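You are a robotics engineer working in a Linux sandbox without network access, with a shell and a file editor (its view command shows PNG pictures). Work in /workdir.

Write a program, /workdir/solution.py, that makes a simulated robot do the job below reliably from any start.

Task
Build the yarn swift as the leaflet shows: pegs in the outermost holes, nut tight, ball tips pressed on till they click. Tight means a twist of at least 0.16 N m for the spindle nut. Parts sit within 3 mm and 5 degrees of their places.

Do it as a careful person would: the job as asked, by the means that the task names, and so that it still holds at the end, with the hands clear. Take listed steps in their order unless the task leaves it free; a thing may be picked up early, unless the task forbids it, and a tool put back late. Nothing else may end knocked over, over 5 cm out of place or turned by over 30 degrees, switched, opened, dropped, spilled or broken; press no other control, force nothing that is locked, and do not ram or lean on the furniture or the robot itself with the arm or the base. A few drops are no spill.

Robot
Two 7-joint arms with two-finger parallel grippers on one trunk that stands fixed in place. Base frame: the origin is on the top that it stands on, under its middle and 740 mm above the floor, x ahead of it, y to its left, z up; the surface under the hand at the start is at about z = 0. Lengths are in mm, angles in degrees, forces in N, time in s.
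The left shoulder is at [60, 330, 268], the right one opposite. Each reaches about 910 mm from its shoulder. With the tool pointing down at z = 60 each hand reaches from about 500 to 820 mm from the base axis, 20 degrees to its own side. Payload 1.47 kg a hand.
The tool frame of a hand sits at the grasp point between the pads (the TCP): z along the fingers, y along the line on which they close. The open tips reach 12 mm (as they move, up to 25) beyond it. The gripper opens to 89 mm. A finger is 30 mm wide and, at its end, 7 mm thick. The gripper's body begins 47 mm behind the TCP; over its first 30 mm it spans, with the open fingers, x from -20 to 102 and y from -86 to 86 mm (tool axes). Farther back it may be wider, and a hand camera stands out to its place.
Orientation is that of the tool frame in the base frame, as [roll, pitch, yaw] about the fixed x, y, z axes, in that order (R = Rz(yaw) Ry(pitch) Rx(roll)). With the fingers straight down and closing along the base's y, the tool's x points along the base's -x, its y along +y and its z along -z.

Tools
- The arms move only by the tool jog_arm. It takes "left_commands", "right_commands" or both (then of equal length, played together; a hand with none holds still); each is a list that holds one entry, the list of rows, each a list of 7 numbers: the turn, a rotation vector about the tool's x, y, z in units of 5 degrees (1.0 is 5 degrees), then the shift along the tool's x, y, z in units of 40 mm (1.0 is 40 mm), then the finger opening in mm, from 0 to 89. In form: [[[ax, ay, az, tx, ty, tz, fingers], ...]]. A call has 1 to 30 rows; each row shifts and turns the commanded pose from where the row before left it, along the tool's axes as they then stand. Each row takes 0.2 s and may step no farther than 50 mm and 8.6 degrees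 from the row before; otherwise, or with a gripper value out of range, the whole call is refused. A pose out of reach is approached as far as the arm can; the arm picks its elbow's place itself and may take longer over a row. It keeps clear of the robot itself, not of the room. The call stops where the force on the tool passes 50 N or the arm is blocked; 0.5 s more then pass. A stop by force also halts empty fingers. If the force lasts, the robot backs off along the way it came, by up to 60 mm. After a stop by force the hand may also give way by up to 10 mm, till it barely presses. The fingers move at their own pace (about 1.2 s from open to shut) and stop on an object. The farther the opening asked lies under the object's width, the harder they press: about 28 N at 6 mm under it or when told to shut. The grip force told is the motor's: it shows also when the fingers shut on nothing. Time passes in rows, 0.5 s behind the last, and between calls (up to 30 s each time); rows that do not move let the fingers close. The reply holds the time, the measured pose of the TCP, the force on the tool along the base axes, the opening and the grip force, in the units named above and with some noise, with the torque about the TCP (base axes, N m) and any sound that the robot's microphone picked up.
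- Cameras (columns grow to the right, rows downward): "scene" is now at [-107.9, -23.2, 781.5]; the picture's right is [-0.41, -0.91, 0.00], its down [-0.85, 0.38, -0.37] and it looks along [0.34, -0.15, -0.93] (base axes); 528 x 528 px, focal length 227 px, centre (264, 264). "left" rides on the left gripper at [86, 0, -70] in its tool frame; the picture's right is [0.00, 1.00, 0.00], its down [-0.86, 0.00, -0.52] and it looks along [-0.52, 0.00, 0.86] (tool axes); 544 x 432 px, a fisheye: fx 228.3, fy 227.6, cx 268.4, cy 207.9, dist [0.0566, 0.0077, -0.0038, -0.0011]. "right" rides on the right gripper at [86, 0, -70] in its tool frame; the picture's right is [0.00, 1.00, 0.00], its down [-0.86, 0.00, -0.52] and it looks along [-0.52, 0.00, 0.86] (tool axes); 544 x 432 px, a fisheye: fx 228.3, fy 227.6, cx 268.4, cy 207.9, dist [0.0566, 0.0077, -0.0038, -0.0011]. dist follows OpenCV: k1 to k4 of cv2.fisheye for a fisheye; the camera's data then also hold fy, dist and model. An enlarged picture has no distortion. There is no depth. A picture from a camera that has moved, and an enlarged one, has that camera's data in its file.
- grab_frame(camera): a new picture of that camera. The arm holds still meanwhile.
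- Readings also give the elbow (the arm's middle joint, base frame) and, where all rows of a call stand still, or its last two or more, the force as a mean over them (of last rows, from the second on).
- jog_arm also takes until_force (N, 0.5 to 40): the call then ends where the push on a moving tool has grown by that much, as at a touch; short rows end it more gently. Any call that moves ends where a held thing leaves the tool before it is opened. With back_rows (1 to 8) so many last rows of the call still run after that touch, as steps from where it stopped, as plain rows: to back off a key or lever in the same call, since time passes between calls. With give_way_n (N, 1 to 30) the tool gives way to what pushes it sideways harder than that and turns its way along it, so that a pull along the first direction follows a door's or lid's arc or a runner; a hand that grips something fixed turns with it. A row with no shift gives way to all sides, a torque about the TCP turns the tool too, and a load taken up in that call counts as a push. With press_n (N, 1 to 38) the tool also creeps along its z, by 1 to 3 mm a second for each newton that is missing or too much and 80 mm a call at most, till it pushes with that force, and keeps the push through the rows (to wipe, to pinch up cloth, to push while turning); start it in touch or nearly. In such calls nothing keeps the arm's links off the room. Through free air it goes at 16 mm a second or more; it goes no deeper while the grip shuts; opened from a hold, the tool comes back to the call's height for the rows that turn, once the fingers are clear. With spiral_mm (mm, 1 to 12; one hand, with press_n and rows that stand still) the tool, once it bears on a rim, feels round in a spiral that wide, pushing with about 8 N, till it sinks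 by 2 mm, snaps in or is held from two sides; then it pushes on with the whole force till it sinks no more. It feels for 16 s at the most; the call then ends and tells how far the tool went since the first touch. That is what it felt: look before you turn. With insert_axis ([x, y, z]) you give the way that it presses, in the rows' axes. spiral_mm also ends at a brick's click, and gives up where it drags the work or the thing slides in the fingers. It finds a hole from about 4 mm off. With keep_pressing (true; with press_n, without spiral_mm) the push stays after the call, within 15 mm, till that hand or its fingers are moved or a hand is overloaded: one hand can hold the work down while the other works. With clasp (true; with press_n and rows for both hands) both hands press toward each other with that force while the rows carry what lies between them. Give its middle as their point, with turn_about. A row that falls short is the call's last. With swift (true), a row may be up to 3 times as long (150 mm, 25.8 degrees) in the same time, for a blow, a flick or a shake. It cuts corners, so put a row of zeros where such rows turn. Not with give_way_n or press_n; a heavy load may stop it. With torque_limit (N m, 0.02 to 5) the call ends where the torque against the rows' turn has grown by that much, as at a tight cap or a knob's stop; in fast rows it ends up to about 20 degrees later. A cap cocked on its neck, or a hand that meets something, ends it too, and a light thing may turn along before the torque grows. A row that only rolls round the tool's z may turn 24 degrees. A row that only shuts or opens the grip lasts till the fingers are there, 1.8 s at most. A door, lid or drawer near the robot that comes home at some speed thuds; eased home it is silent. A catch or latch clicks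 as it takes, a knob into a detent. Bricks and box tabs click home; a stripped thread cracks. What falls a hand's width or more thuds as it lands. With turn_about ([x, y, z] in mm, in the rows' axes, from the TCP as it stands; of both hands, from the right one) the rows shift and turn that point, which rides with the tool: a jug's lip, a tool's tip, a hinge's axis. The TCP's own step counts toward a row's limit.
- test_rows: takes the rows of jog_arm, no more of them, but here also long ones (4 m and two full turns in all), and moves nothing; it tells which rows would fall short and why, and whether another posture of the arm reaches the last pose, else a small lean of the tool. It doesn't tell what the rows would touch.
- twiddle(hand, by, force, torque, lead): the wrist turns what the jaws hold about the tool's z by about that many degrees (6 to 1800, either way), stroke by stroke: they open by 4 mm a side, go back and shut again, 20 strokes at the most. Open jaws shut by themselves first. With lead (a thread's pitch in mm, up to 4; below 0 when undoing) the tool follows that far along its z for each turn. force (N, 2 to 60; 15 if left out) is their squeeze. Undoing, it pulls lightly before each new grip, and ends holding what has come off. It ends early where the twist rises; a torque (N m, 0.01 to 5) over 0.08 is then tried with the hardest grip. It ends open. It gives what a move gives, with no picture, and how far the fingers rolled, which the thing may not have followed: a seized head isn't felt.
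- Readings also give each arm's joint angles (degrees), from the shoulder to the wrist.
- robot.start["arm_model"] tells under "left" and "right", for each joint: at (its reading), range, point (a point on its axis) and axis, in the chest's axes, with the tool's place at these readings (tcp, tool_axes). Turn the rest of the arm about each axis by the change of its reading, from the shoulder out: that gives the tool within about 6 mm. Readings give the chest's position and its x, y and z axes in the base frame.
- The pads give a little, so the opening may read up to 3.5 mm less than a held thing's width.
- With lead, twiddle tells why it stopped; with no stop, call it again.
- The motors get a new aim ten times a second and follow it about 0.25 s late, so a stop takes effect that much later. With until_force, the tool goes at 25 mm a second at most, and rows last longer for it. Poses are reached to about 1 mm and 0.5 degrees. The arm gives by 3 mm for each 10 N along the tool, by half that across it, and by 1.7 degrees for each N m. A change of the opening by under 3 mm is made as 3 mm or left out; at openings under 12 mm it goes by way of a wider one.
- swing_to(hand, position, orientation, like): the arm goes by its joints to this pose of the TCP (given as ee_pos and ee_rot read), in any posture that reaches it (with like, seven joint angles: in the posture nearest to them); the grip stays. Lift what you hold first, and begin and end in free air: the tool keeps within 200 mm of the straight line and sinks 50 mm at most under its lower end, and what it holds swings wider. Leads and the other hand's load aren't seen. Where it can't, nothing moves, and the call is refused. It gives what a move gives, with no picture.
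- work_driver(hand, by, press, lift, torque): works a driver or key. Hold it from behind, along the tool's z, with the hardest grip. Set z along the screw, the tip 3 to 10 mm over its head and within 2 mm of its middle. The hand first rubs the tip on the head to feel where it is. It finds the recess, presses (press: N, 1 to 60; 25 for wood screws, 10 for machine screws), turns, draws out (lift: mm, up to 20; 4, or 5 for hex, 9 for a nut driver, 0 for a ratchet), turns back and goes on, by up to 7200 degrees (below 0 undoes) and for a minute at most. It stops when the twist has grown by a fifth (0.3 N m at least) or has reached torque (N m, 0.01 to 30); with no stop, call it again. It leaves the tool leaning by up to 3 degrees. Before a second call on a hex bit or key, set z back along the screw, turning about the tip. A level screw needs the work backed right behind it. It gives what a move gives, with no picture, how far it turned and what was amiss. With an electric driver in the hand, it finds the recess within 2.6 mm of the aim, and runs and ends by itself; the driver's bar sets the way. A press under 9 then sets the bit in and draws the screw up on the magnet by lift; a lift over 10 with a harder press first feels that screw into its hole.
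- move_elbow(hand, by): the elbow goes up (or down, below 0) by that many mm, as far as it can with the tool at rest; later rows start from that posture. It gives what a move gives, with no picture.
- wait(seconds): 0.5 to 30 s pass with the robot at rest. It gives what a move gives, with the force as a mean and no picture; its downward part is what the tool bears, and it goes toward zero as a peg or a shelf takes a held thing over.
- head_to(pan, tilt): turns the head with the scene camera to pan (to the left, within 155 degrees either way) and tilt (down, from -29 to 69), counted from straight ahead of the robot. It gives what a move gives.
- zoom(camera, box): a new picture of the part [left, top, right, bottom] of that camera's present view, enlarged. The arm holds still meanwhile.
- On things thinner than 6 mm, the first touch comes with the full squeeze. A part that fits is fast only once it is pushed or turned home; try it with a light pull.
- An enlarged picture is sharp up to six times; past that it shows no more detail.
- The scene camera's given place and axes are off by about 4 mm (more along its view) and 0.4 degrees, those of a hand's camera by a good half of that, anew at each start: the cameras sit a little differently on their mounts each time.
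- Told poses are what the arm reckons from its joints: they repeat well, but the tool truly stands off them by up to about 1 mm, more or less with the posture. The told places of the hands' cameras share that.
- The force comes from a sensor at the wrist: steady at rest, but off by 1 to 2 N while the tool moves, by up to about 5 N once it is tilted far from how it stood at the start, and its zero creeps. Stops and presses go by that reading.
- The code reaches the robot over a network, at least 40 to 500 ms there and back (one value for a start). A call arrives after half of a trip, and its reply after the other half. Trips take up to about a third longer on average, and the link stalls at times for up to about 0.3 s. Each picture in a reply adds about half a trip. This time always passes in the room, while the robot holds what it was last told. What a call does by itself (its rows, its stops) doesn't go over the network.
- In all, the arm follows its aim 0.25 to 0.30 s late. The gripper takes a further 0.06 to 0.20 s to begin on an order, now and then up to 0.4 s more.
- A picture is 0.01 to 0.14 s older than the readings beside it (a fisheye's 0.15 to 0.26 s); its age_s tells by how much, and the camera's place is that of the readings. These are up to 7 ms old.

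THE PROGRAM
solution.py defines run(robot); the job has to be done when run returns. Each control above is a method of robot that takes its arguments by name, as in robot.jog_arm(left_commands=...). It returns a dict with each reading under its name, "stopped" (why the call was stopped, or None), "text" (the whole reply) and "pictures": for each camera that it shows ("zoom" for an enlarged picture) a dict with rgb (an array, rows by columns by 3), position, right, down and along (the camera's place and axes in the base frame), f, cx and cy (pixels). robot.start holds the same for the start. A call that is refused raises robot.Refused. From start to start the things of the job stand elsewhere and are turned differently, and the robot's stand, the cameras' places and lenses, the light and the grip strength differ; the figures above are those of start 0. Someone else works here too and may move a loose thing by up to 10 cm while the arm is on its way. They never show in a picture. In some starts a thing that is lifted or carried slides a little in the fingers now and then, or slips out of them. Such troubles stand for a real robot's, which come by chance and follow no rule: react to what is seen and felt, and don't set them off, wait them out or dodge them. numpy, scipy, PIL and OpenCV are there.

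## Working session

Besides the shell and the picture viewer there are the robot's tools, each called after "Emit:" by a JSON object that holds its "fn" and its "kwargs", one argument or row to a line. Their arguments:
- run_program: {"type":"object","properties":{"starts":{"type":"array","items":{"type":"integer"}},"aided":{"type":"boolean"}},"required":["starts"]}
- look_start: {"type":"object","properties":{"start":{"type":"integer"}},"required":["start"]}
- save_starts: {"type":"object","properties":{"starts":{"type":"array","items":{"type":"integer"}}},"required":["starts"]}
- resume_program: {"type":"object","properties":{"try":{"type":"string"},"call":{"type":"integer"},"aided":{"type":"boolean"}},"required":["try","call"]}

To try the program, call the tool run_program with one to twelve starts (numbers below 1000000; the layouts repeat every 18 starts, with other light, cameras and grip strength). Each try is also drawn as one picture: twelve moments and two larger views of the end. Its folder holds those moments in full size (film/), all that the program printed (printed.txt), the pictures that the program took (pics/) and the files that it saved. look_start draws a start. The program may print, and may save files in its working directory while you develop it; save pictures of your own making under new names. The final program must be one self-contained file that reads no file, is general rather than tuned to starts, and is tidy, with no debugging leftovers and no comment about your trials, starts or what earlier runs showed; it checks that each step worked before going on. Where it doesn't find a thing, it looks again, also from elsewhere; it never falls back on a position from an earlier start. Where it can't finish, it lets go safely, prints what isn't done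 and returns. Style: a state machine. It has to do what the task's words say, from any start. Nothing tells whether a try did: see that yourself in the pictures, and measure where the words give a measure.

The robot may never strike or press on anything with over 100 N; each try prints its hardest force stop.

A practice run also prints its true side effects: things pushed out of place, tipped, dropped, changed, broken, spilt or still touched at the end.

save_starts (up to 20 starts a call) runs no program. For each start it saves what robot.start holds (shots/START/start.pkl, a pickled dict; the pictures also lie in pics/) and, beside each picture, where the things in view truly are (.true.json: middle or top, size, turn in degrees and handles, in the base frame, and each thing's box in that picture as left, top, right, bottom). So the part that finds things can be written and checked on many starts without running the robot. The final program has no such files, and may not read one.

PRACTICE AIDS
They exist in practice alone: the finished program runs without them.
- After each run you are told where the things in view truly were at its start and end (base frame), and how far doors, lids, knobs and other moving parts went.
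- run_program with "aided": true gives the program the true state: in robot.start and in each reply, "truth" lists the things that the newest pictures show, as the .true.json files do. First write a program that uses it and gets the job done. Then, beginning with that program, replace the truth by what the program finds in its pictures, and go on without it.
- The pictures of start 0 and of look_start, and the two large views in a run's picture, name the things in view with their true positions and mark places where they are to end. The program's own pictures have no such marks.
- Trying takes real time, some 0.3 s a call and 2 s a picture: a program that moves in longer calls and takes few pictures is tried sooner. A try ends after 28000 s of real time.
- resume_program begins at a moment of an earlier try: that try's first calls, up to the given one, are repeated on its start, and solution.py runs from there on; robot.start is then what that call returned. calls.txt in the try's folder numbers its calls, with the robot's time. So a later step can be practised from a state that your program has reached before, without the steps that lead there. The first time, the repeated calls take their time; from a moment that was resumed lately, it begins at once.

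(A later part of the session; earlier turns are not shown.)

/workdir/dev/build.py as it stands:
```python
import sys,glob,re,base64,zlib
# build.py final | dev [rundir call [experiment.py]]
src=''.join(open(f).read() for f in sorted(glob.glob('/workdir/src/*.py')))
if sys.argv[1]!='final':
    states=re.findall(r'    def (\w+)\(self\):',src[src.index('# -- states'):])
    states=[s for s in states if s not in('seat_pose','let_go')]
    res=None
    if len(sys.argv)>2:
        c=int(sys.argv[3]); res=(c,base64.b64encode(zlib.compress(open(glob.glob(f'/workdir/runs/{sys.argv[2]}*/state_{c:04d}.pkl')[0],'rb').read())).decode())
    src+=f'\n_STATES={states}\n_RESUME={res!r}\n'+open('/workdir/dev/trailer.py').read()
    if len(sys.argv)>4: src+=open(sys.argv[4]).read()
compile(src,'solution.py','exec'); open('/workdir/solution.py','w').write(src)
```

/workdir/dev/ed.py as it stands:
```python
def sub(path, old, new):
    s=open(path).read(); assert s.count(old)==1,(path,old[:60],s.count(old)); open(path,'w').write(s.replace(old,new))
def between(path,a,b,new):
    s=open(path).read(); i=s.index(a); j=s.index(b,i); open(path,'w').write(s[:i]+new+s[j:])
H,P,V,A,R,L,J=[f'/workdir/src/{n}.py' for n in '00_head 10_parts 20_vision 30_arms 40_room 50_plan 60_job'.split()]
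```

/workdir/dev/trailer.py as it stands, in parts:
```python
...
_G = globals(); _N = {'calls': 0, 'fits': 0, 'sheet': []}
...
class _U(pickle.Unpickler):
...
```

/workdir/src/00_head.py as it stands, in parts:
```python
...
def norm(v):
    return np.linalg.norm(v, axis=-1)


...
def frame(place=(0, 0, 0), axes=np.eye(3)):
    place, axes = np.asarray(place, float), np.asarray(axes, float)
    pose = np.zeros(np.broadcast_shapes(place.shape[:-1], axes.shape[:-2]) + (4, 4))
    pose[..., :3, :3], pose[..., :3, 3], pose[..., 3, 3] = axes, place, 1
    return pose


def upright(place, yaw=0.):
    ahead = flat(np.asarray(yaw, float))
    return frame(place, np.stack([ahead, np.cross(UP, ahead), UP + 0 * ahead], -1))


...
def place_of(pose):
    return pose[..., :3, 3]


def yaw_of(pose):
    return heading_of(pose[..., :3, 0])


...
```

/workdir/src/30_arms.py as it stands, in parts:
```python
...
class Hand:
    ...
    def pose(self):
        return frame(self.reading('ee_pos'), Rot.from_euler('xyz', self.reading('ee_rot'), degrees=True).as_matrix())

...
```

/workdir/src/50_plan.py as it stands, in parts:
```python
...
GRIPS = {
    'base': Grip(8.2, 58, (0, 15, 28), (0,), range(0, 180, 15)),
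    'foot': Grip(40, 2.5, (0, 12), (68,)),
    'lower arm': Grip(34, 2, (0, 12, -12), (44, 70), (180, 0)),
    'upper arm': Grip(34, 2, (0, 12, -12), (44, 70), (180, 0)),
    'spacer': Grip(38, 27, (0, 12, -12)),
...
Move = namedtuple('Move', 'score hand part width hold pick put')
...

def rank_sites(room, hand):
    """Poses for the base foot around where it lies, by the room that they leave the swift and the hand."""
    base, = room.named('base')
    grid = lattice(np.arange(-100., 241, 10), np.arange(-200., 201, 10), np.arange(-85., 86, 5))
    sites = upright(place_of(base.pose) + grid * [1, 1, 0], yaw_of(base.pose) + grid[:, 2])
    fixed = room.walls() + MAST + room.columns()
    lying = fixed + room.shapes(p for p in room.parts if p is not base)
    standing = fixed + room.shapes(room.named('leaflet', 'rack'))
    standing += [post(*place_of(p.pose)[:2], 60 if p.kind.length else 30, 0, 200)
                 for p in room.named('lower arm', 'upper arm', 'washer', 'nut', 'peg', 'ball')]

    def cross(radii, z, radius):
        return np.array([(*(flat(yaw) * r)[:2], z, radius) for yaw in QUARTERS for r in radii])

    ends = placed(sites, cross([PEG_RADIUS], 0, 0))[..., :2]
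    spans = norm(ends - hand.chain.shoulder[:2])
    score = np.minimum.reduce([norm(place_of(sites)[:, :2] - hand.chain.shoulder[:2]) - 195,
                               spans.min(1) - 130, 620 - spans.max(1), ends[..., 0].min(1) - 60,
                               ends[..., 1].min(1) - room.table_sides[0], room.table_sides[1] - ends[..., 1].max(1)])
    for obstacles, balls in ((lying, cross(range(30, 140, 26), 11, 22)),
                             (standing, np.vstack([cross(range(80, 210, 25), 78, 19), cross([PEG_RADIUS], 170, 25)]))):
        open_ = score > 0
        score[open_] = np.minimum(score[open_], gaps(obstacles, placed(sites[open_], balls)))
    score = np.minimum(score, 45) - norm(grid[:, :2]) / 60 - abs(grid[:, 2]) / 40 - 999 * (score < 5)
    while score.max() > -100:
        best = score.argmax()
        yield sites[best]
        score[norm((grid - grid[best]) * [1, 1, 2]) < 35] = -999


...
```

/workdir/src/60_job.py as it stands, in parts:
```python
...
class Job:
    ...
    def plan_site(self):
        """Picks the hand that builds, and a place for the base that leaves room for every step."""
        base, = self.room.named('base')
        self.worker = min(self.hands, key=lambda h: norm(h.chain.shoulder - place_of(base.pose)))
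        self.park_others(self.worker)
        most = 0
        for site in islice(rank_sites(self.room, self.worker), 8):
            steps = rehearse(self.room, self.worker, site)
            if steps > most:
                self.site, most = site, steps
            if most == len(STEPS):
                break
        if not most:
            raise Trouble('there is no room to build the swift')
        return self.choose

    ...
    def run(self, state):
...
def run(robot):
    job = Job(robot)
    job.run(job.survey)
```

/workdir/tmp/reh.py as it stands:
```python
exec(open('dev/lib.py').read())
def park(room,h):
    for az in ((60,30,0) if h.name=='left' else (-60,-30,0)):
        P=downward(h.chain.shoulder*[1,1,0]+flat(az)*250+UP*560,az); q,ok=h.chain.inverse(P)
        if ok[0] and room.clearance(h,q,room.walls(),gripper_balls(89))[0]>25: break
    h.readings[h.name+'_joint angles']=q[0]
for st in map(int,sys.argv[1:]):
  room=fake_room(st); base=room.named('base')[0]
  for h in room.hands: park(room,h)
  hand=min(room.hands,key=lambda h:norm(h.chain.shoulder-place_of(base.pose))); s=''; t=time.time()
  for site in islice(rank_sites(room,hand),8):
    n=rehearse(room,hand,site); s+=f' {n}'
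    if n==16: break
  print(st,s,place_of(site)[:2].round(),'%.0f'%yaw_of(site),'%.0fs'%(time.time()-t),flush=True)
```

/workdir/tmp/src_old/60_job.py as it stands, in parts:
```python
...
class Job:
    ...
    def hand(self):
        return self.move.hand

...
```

View /workdir/tmp/fail_8F.png

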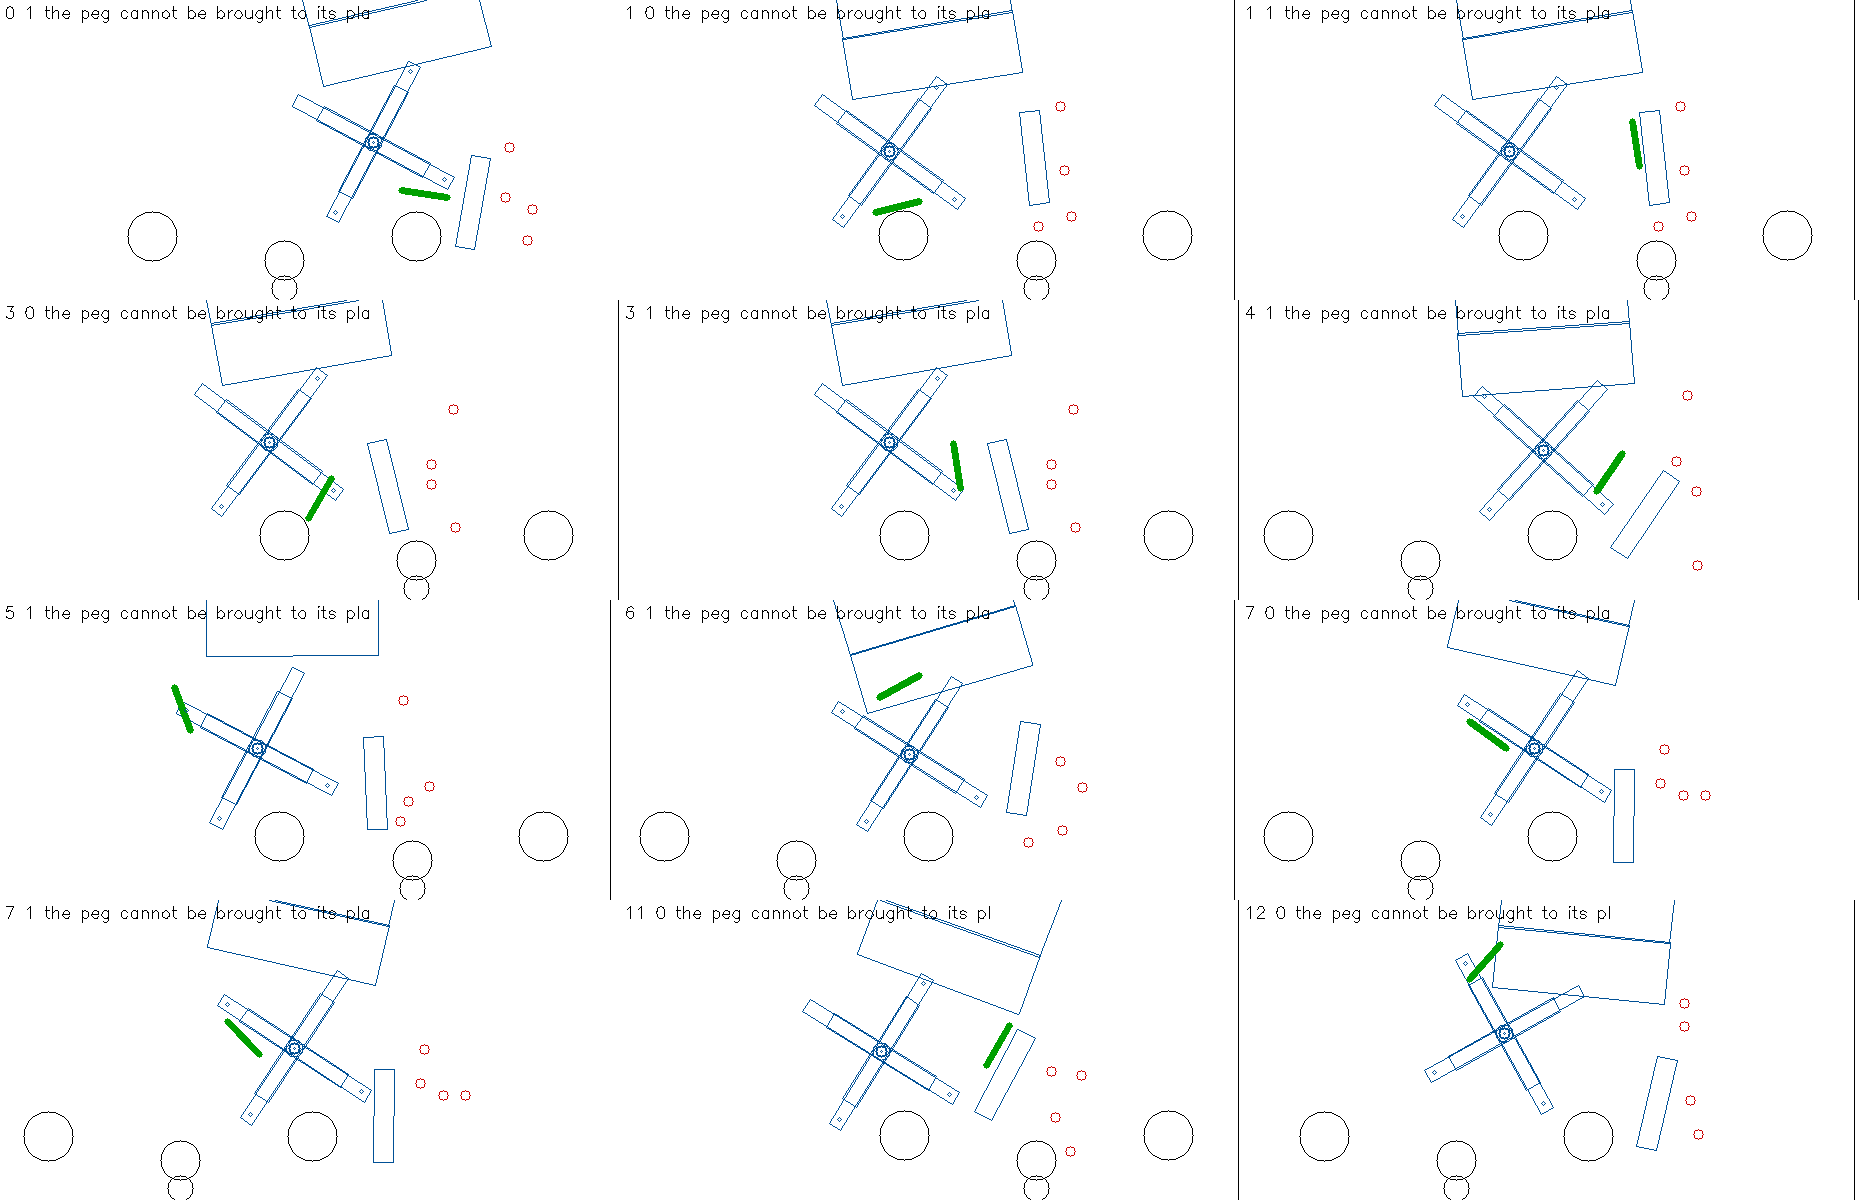

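```bash
cd /workdir && python3 - <<'EOF'
exec(open('/workdir/dev/ed.py').read())
sub(L,'''def rank_sites(room, hand):
    """Poses for the base foot around where it lies, by the room that they leave the swift and the hand."""
''','''def rank_sites(room, hand, near):
    """Poses for the base foot near a pose, by the room that they leave the swift and the hand."""
''')
sub(L,"upright(place_of(base.pose) + grid * [1, 1, 0], yaw_of(base.pose) + grid[:, 2])","upright(place_of(near) + grid * [1, 1, 0], yaw_of(near) + grid[:, 2])")
sub(J,'''        self.worker = min(self.hands, key=lambda h: norm(h.chain.shoulder - place_of(base.pose)))
''','''        first = [*base.misses, base.pose][0]
        self.worker = min(self.hands, key=lambda h: norm(h.chain.shoulder - place_of(first)))
''')
sub(J,"rank_sites(self.room, self.worker)","rank_sites(self.room, self.worker, first)")
sub('/workdir/tmp/reh.py',"rank_sites(room,hand)","rank_sites(room,hand,base.pose)")
EOF
export OMP_NUM_THREADS=1; (python3 tmp/dry.py 0F 2 > tmp/m1.txt 2>&1 &  python3 tmp/dry.py 7F 2 > tmp/m2.txt 2>&1; wait); grep FAIL tmp/m1.txt; cat tmp/m2.txt | cut -c1-220
```

```text
1 | 0 | l | 8s max 0.2 worst 34 | moved base to [216. 319.] tilt 90 | FAIL 0 the base cannot be brought to its place
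4 | 0 | r | 5s max 0.2 worst 32 | moved base to [ 260. -277.] tilt 90 | FAIL 0 there is no room to build the swift
4 | 1 | r | 5s max 0.2 worst 32 | moved base to [ 270. -363.] tilt 90 | FAIL 0 there is no room to build the swift
5 | 0 | l | 6s max 0.1 worst 29 | moved base to [183. 278.] tilt 90 | FAIL 0 the base cannot be brought to its place
12 | 1 | r | 4s max 0.2 worst 33 | moved base to [ 268. -182.] tilt 90 | FAIL 0 there is no room to build the swift
0 | 0 | r | 3s max 0.2 worst 33 | moved nut to [  98. -774.] tilt 180 | relay nut7 r [  96. -781.] 90 | relay nut7 r [  93. -775.] 0
0 | 1 | r | 3s max 0.2 worst 29 | moved nut to [ 107. -734.] tilt 90 | relay nut7 r [ 113. -736.] 0
1 | 0 | l | 5s max 0.4 worst 19 | moved nut to [  27. -166.] tilt 180 | relay nut7 l [  21. -162.] 90 | relay nut7 l [337. 131.] 90 | relay nut7 l [330. 130.] 0
1 | 1 | l | 8s max 0.4 worst 21 | moved nut to [123. -51.] tilt 90 | FAIL 7 the nut cannot be brought to its place
2 | 0 | r | 3s max 0.2 worst 21 | moved nut to [ 124. -678.] tilt 90 | relay nut7 r [ 131. -680.] 0
2 | 1 | r | 3s max 0.2 worst 29 | moved nut to [  14. -772.] tilt 90 | relay nut7 r [  21. -772.] 0
3 | 0 | l | 4s max 0.3 worst 10 | moved nut to [202.  20.] tilt 180 | relay nut7 l [330. 240.] 180 | relay nut7 l [330. 233.] 90 | relay nut7 l [393. 156.] 90 | relay nut7 l [390. 150.] 0
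3 | 1 | l | 3s max 0.2 worst 2 | moved nut to [160. -53.] tilt 180 | relay nut7 l [162. -46.] 90 | relay nut7 l [168. -43.] 0
4 | 0 | r | 5s max 0.6 worst 9 | moved nut to [ 271. -456.] tilt 180 | relay nut7 r [ 275. -450.] 90 | relay nut7 r [ 364. -524.] 90 | relay nut7 r [ 360. -530.] 0
4 | 1 | r | 4s max 0.6 worst 26 | moved nut to [  36. -808.] tilt 90 | relay nut7 r [  29. -807.] 0
5 | 0 | l | 5s max 2.0 worst 4 | moved nut to [ 90. -55.] tilt 90 | relay nut7 l [393. 166.] 90 | relay nut7 l [390. 160.] 0
5 | 1 | l | 3s max 0.2 worst 4 | moved nut to [  73. -164.] tilt 180 | relay nut7 l [  67. -161.] 90 | relay nut7 l [276. -16.] 90 | relay nut7 l [270. -20.] 0
6 | 0 | r | 3s max 0.2 worst 10 | moved nut to [ 161. -626.] tilt 90 | relay nut7 r [ 167. -630.] 0
6 | 1 | r | 3s max 0.2 worst 19 | moved nut to [ 160. -793.] tilt 180 | relay nut7 r [ 155. -788.] 90 | relay nut7 r [ 162. -788.] 0
7 | 0 | r | 3s max 0.2 worst 13 | moved nut to [ 201. -891.] tilt 180 | relay nut7 r [ 206. -886.] 90 | relay nut7 r [ 305. -535.] 90 | relay nut7 r [ 300. -540.] 0
7 | 1 | r | 4s max 0.3 worst 13 | moved nut to [ 240. -781.] tilt 180 | relay nut7 r [ 247. -784.] 90 | relay nut7 r [ 305. -535.] 90 | relay nut7 r [ 300. -540.] 0
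8 | 0 | l | 7s max 0.2 worst 28 | moved nut to [ 137. -211.] tilt 90 | FAIL 7 the nut cannot be brought to its place
8 | 1 | l | 4s max 0.4 worst -2 | moved nut to [ 144. -268.] tilt 180 | relay nut7 l [210. 100.] 180 | relay nut7 l [203. 100.] 90 | relay nut7 l [307. 550.] 90 | relay nut7 l [300. 550.] 0
9 | 0 | l | 3s max 0.1 worst 8 | moved nut to [183.  -7.] tilt 90 | relay nut7 l [190.  -6.] 0
9 | 1 | l | 3s max 0.2 worst 10 | moved nut to [180.  -7.] tilt 180 | relay nut7 l [185.  -1.] 90 | relay nut7 l [276.  -6.] 90 | relay nut7 l [270. -10.] 0
10 | 0 | l | 6s max 1.7 worst 1 | relay washer6 r [300.  80.] 0 | moved nut to [  44. -136.] tilt 180 | relay nut7 l [  37. -133.] 90 | relay nut7 l [ 367. -192.] 90 | FAIL 7 the left hand has no free way to [ 344. -186.
10 | 1 | l | 5s max 0.8 worst 1 | relay washer6 r [300.  80.] 0 | moved nut to [ 59. -52.] tilt 180 | relay nut7 l [ 54. -57.] 90 | relay nut7 l [ 397. -192.] 90 | relay nut7 l [ 390. -190.] 0
11 | 0 | l | 7s max 0.2 worst 17 | relay washer6 l [120.  30.] 0 | moved nut to [ 62. -68.] tilt 90 | FAIL 7 the nut cannot be brought to its place
11 | 1 | l | 5s max 0.3 worst 17 | relay washer6 l [120.  30.] 0 | moved nut to [156.  51.] tilt 180 | relay nut7 l [300. -60.] 180 | relay nut7 l [298. -67.] 90 | relay nut7 l [ 397. -121.] 90 | relay nut7 l [ 390. -120
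12 | 0 | r | 4s max 0.7 worst 22 | moved nut to [ 185. -283.] tilt 180 | relay nut7 r [ 270. -250.] 180 | relay nut7 r [ 272. -257.] 90 | relay nut7 r [264. 143.] 90 | relay nut7 r [270. 140.] 0
12 | 1 | r | 7s max 0.2 worst 33 | moved nut to [ 292. -187.] tilt 90 | FAIL 7 the nut cannot be brought to its place
13 | 0 | l | 14s max 6.2 worst 27 | relay washer6 l [240.  50.] 0 | moved nut to [   4. -208.] tilt 90 | FAIL 7 the nut cannot be brought to its place
13 | 1 | l | 14s max 5.7 worst 27 | relay washer6 l [240.  50.] 0 | moved nut to [80. 43.] tilt 90 | FAIL 7 the nut cannot be brought to its place
14 | 0 | l | 5s max 0.4 worst 18 | moved nut to [185. -35.] tilt 180 | relay nut7 l [179. -36.] 90 | relay nut7 l [ 337. -192.] 90 | relay nut7 l [ 330. -190.] 0
14 | 1 | l | 5s max 0.4 worst 12 | moved nut to [180. -48.] tilt 180 | relay nut7 l [187. -45.] 90 | relay nut7 l [ 337. -192.] 90 | relay nut7 l [ 330. -190.] 0
15 | 0 | r | 6s max 0.2 worst 28 | moved nut to [ 189. -493.] tilt 180 | FAIL 7 the nut cannot be brought to its place
15 | 1 | r | 4s max 0.2 worst 17 | moved nut to [   4. -762.] tilt 180 | relay nut7 r [   9. -767.] 90 | relay nut7 r [ 217. -717.] 90 | relay nut7 r [ 210. -720.] 0
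16 | 0 | r | 8s max 0.2 worst 29 | moved nut to [ 198. -424.] tilt 90 | FAIL 7 the nut cannot be brought to its place
16 | 1 | r | 4s max 0.2 worst 11 | moved nut to [  82. -562.] tilt 90 | relay nut7 r [ 276. -606.] 90 | relay nut7 r [ 270. -610.] 0
17 | 0 | l | 8s max 0.5 worst 13 | relay washer6 l [210.  40.] 0 | moved nut to [  10. -140.] tilt 90 | FAIL 7 the nut cannot be brought to its place
17 | 1 | l | 5s max 0.5 worst 13 | relay washer6 l [210.  40.] 0 | moved nut to [234.  60.] tilt 90 | relay nut7 l [455. -75.] 90 | relay nut7 l [450. -80.] 0
```

```bash
cd /workdir && grep -n "STATE\|TROUBLE" runs/033_start21/log.txt | sed -n '/built 7/,$p' | head -24; ls runs/033_start21 | grep state | tail -12; grep "STATE\|TROUBLE" runs/029_start16/log.txt | head -20;  grep "STATE\|TROUBLE" runs/033_start24/log.txt | tail -22;  grep "STATE\|TROUBLE" runs/033_start20/log.txt | sed -n '/built 13/,$p' | head -20
```

```text
276:STATE choose call 205 built 7 washer
278:STATE approach call 206 built 7 nut
283:STATE pick call 210 built 7 nut
292:TROUBLE the left hand was stopped: stopped in row 4 (left hand): the held thing left the tool; the commanded pose is now the measured one
294:STATE recover call 218 built 7 nut
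297:STATE search call 220 built 7 
301:STATE choose call 224 built 7 
303:STATE approach call 225 built 7 nut
309:TROUBLE the nut is not where it was seen
311:STATE recover call 230 built 7 nut
313:STATE search call 231 built 7 
315:TROUBLE swing_to was refused: it found no way there; nothing moved
317:STATE recover call 232 built 7 
319:STATE search call 233 built 7 
321:TROUBLE swing_to was refused: it found no way there; nothing moved
323:STATE recover call 234 built 7 
325:STATE search call 235 built 7 
327:TROUBLE swing_to was refused: it found no way there; nothing moved
329:STATE recover call 236 built 7 
331:STATE search call 237 built 7 
333:TROUBLE swing_to was refused: it found no way there; nothing moved
335:STATE recover call 238 built 7 
337:STATE search call 239 built 7 
339:TROUBLE swing_to was refused: it found no way there; nothing moved
state_0225.pkl
state_0230.pkl
state_0231.pkl
state_0232.pkl
state_0233.pkl
state_0234.pkl
state_0235.pkl
state_0236.pkl
state_0237.pkl
state_0238.pkl
state_0239.pkl
state_0240.pkl
STATE survey call 0 built 0 
STATE plan_site call 11 built 0 
STATE choose call 13 built 0 
STATE approach call 13 built 0 base
STATE pick call 17 built 0 base
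STATE bring call 25 built 0 base
TROUBLE the right arm was stopped: stopped (right hand): the held thing left the tool; the commanded pose is now the measured one
STATE recover call 26 built 0 base
STATE search call 28 built 0 
STATE survey call 30 built 0 
TROUBLE the base was not found
STATE recover call 41 built 0 
STATE search call 42 built 0 
STATE survey call 46 built 0 
STATE plan_site call 56 built 0 
STATE choose call 57 built 0 
STATE approach call 57 built 0 base
TROUBLE the base is not where it was seen
STATE recover call 61 built 0 base
STATE search call 62 built 0 
STATE push_in call 445 built 9 peg
STATE press_home call 457 built 9 peg
TROUBLE the peg does not go home
STATE recover call 473 built 9 peg
STATE check call 475 built 9 peg
TROUBLE the peg is not in its place
STATE recover call 480 built 9 peg
STATE search call 481 built 9 
STATE choose call 483 built 9 
STATE approach call 483 built 9 peg
TROUBLE the peg is not where it was seen
STATE recover call 486 built 9 peg
STATE search call 487 built 9 
STATE choose call 489 built 9 
STATE approach call 489 built 9 peg
TROUBLE the peg is not where it was seen
STATE recover call 492 built 9 peg
STATE search call 493 built 9 
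STATE choose call 495 built 9 
STATE approach call 495 built 9 peg
TROUBLE the peg is not where it was seen
STATE give_up call 498 built 9 peg
STATE choose call 504 built 13 ball
STATE approach call 504 built 13 ball
STATE pick call 508 built 13 ball
STATE bring call 517 built 13 ball
STATE push_in call 521 built 13 ball
STATE press_home call 535 built 13 ball
TROUBLE the ball does not go home
STATE recover call 553 built 13 ball
STATE check call 555 built 13 ball
TROUBLE the ball is not in its place
STATE recover call 560 built 13 ball
STATE search call 561 built 13 
STATE choose call 563 built 13 
STATE approach call 563 built 13 ball
STATE pick call 566 built 13 ball
STATE bring call 575 built 13 ball
STATE push_in call 578 built 13 ball
TROUBLE the ball has caught on an edge
STATE recover call 592 built 13 ball
STATE measure_cross call 593 built 13 ball
```

```bash
cd /workdir && cat > tmp/e_old.py <<'EOF'


# old state files: bring them up to date
_OldMove = namedtuple('Move', 'score hand hold pick put')
_U.persistent_load = lambda s, i: s.robot if i == 'robot' else _OldMove if i == 'Move' else _G[i]
def experiment(job, name):
    job.choices = job.catches = job.troubles = 0
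    m = job.move
    if job.part: job.move = Move(m.score, m.hand, job.part, GRIPS[job.part.name].width, m.hold, m.pick, m.put)
    for k, p in enumerate(job.built):
        if p.name == 'peg': p.pose = frame([*place_of(p.pose)[:2], 88], p.pose[:3, :3])
    job.run(getattr(job, name))
EOF
python3 dev/build.py dev 033_start21 220 tmp/e_old.py
```

```text
(no output)
```

Emit:
{"fn": "resume_program", "kwargs": {
  "try": "033_start21",
  "call": 220
}}

```text
start 21: the program ran to its end; ended at 332 s after 0 calls; force stops 0; side effects: none; picture: runs/034_start21/film.png
truly, at the start (base frame, mm): 
truly, at the end (base frame, mm): 
job, name))
    ~~~~~~~^^^^^^^^^^^^^^^^^^^^
  File "solution.py", line 1870, in run
    state = state()
  File "solution.py", line 1941, in g
    b = io.BytesIO(); _P(b).dump((self, name)); open('state_%04d.pkl' % _N['calls'], 'wb').write(b.getvalue())
                      ~~~~~~~~~~^^^^^^^^^^^^^^
_pickle.PicklingError: Can't pickle <class '<run_path>.Move'>: import of module '<run_path>' failed
```

```bash
cd /workdir && sed -i 's/    m = job.move$/    m, job.move = job.move, None/' tmp/e_old.py && python3 dev/build.py dev 033_start21 220 tmp/e_old.py
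```

```text
(no output)
```

Emit:
{"fn": "resume_program", "kwargs": {
  "try": "033_start21",
  "call": 220
}}

```text
start 21: the program ran to its end; ended at 1310 s after 595 calls; force stops 0; side effects: none; picture: runs/035_start21/film.png
truly, at the start (base frame, mm): 
truly, at the end (base frame, mm): swift base middle [300.0, 368.0, 58.0], turned -42.0 degrees; cross foot middle [300.0, 368.0, 11.0], turned 48.0 degrees; spacer column middle [300.0, 368.0, 42.0], turned -27.0 degrees; bearing ring middle [300.0, 367.0, 93.0], turned -88.0 degrees; swift arm middle [301.0, 367.0, 79.0], turned -56.0 degrees; swift arm middle [300.0, 367.0, 80.0], turned 34.0 degrees; yarn peg middle [131.0, 255.0, 118.0], turned -57.0 degrees; yarn peg middle [463.0, 476.0, 143.0], turned -12.0 degrees; yarn peg middle [188.0, 532.0, 130.0], turned 36.0 degrees; yarn peg middle [412.0, 202.0, 130.0], turned -56.0 degrees; spindle nut middle [300.0, 367.0, 105.0], turned 102.0 degrees; ball tip middle [131.0, 223.0, 12.0], turned 178.0 degrees; ball tip middle [460.0, 474.0, 204.0], turned 40.0 degrees; ball tip middle [411.0, 203.0, 190.0], turned 81.0 degrees; ball tip middle [188.0, 532.0, 189.0], turned 132.0 degrees
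the left hand was stopped: fell short
the ball is not where it was seen
the ball does not go home
the ball is not in its place
the ball cannot be brought to its place
the ball cannot be brought to its place
the ball cannot be brought to its place
the ball cannot be brought to its place
the ball cannot be brought to its place
the ball cannot be brought to its place
the ball cannot be brought to its place
Not done: ball
```

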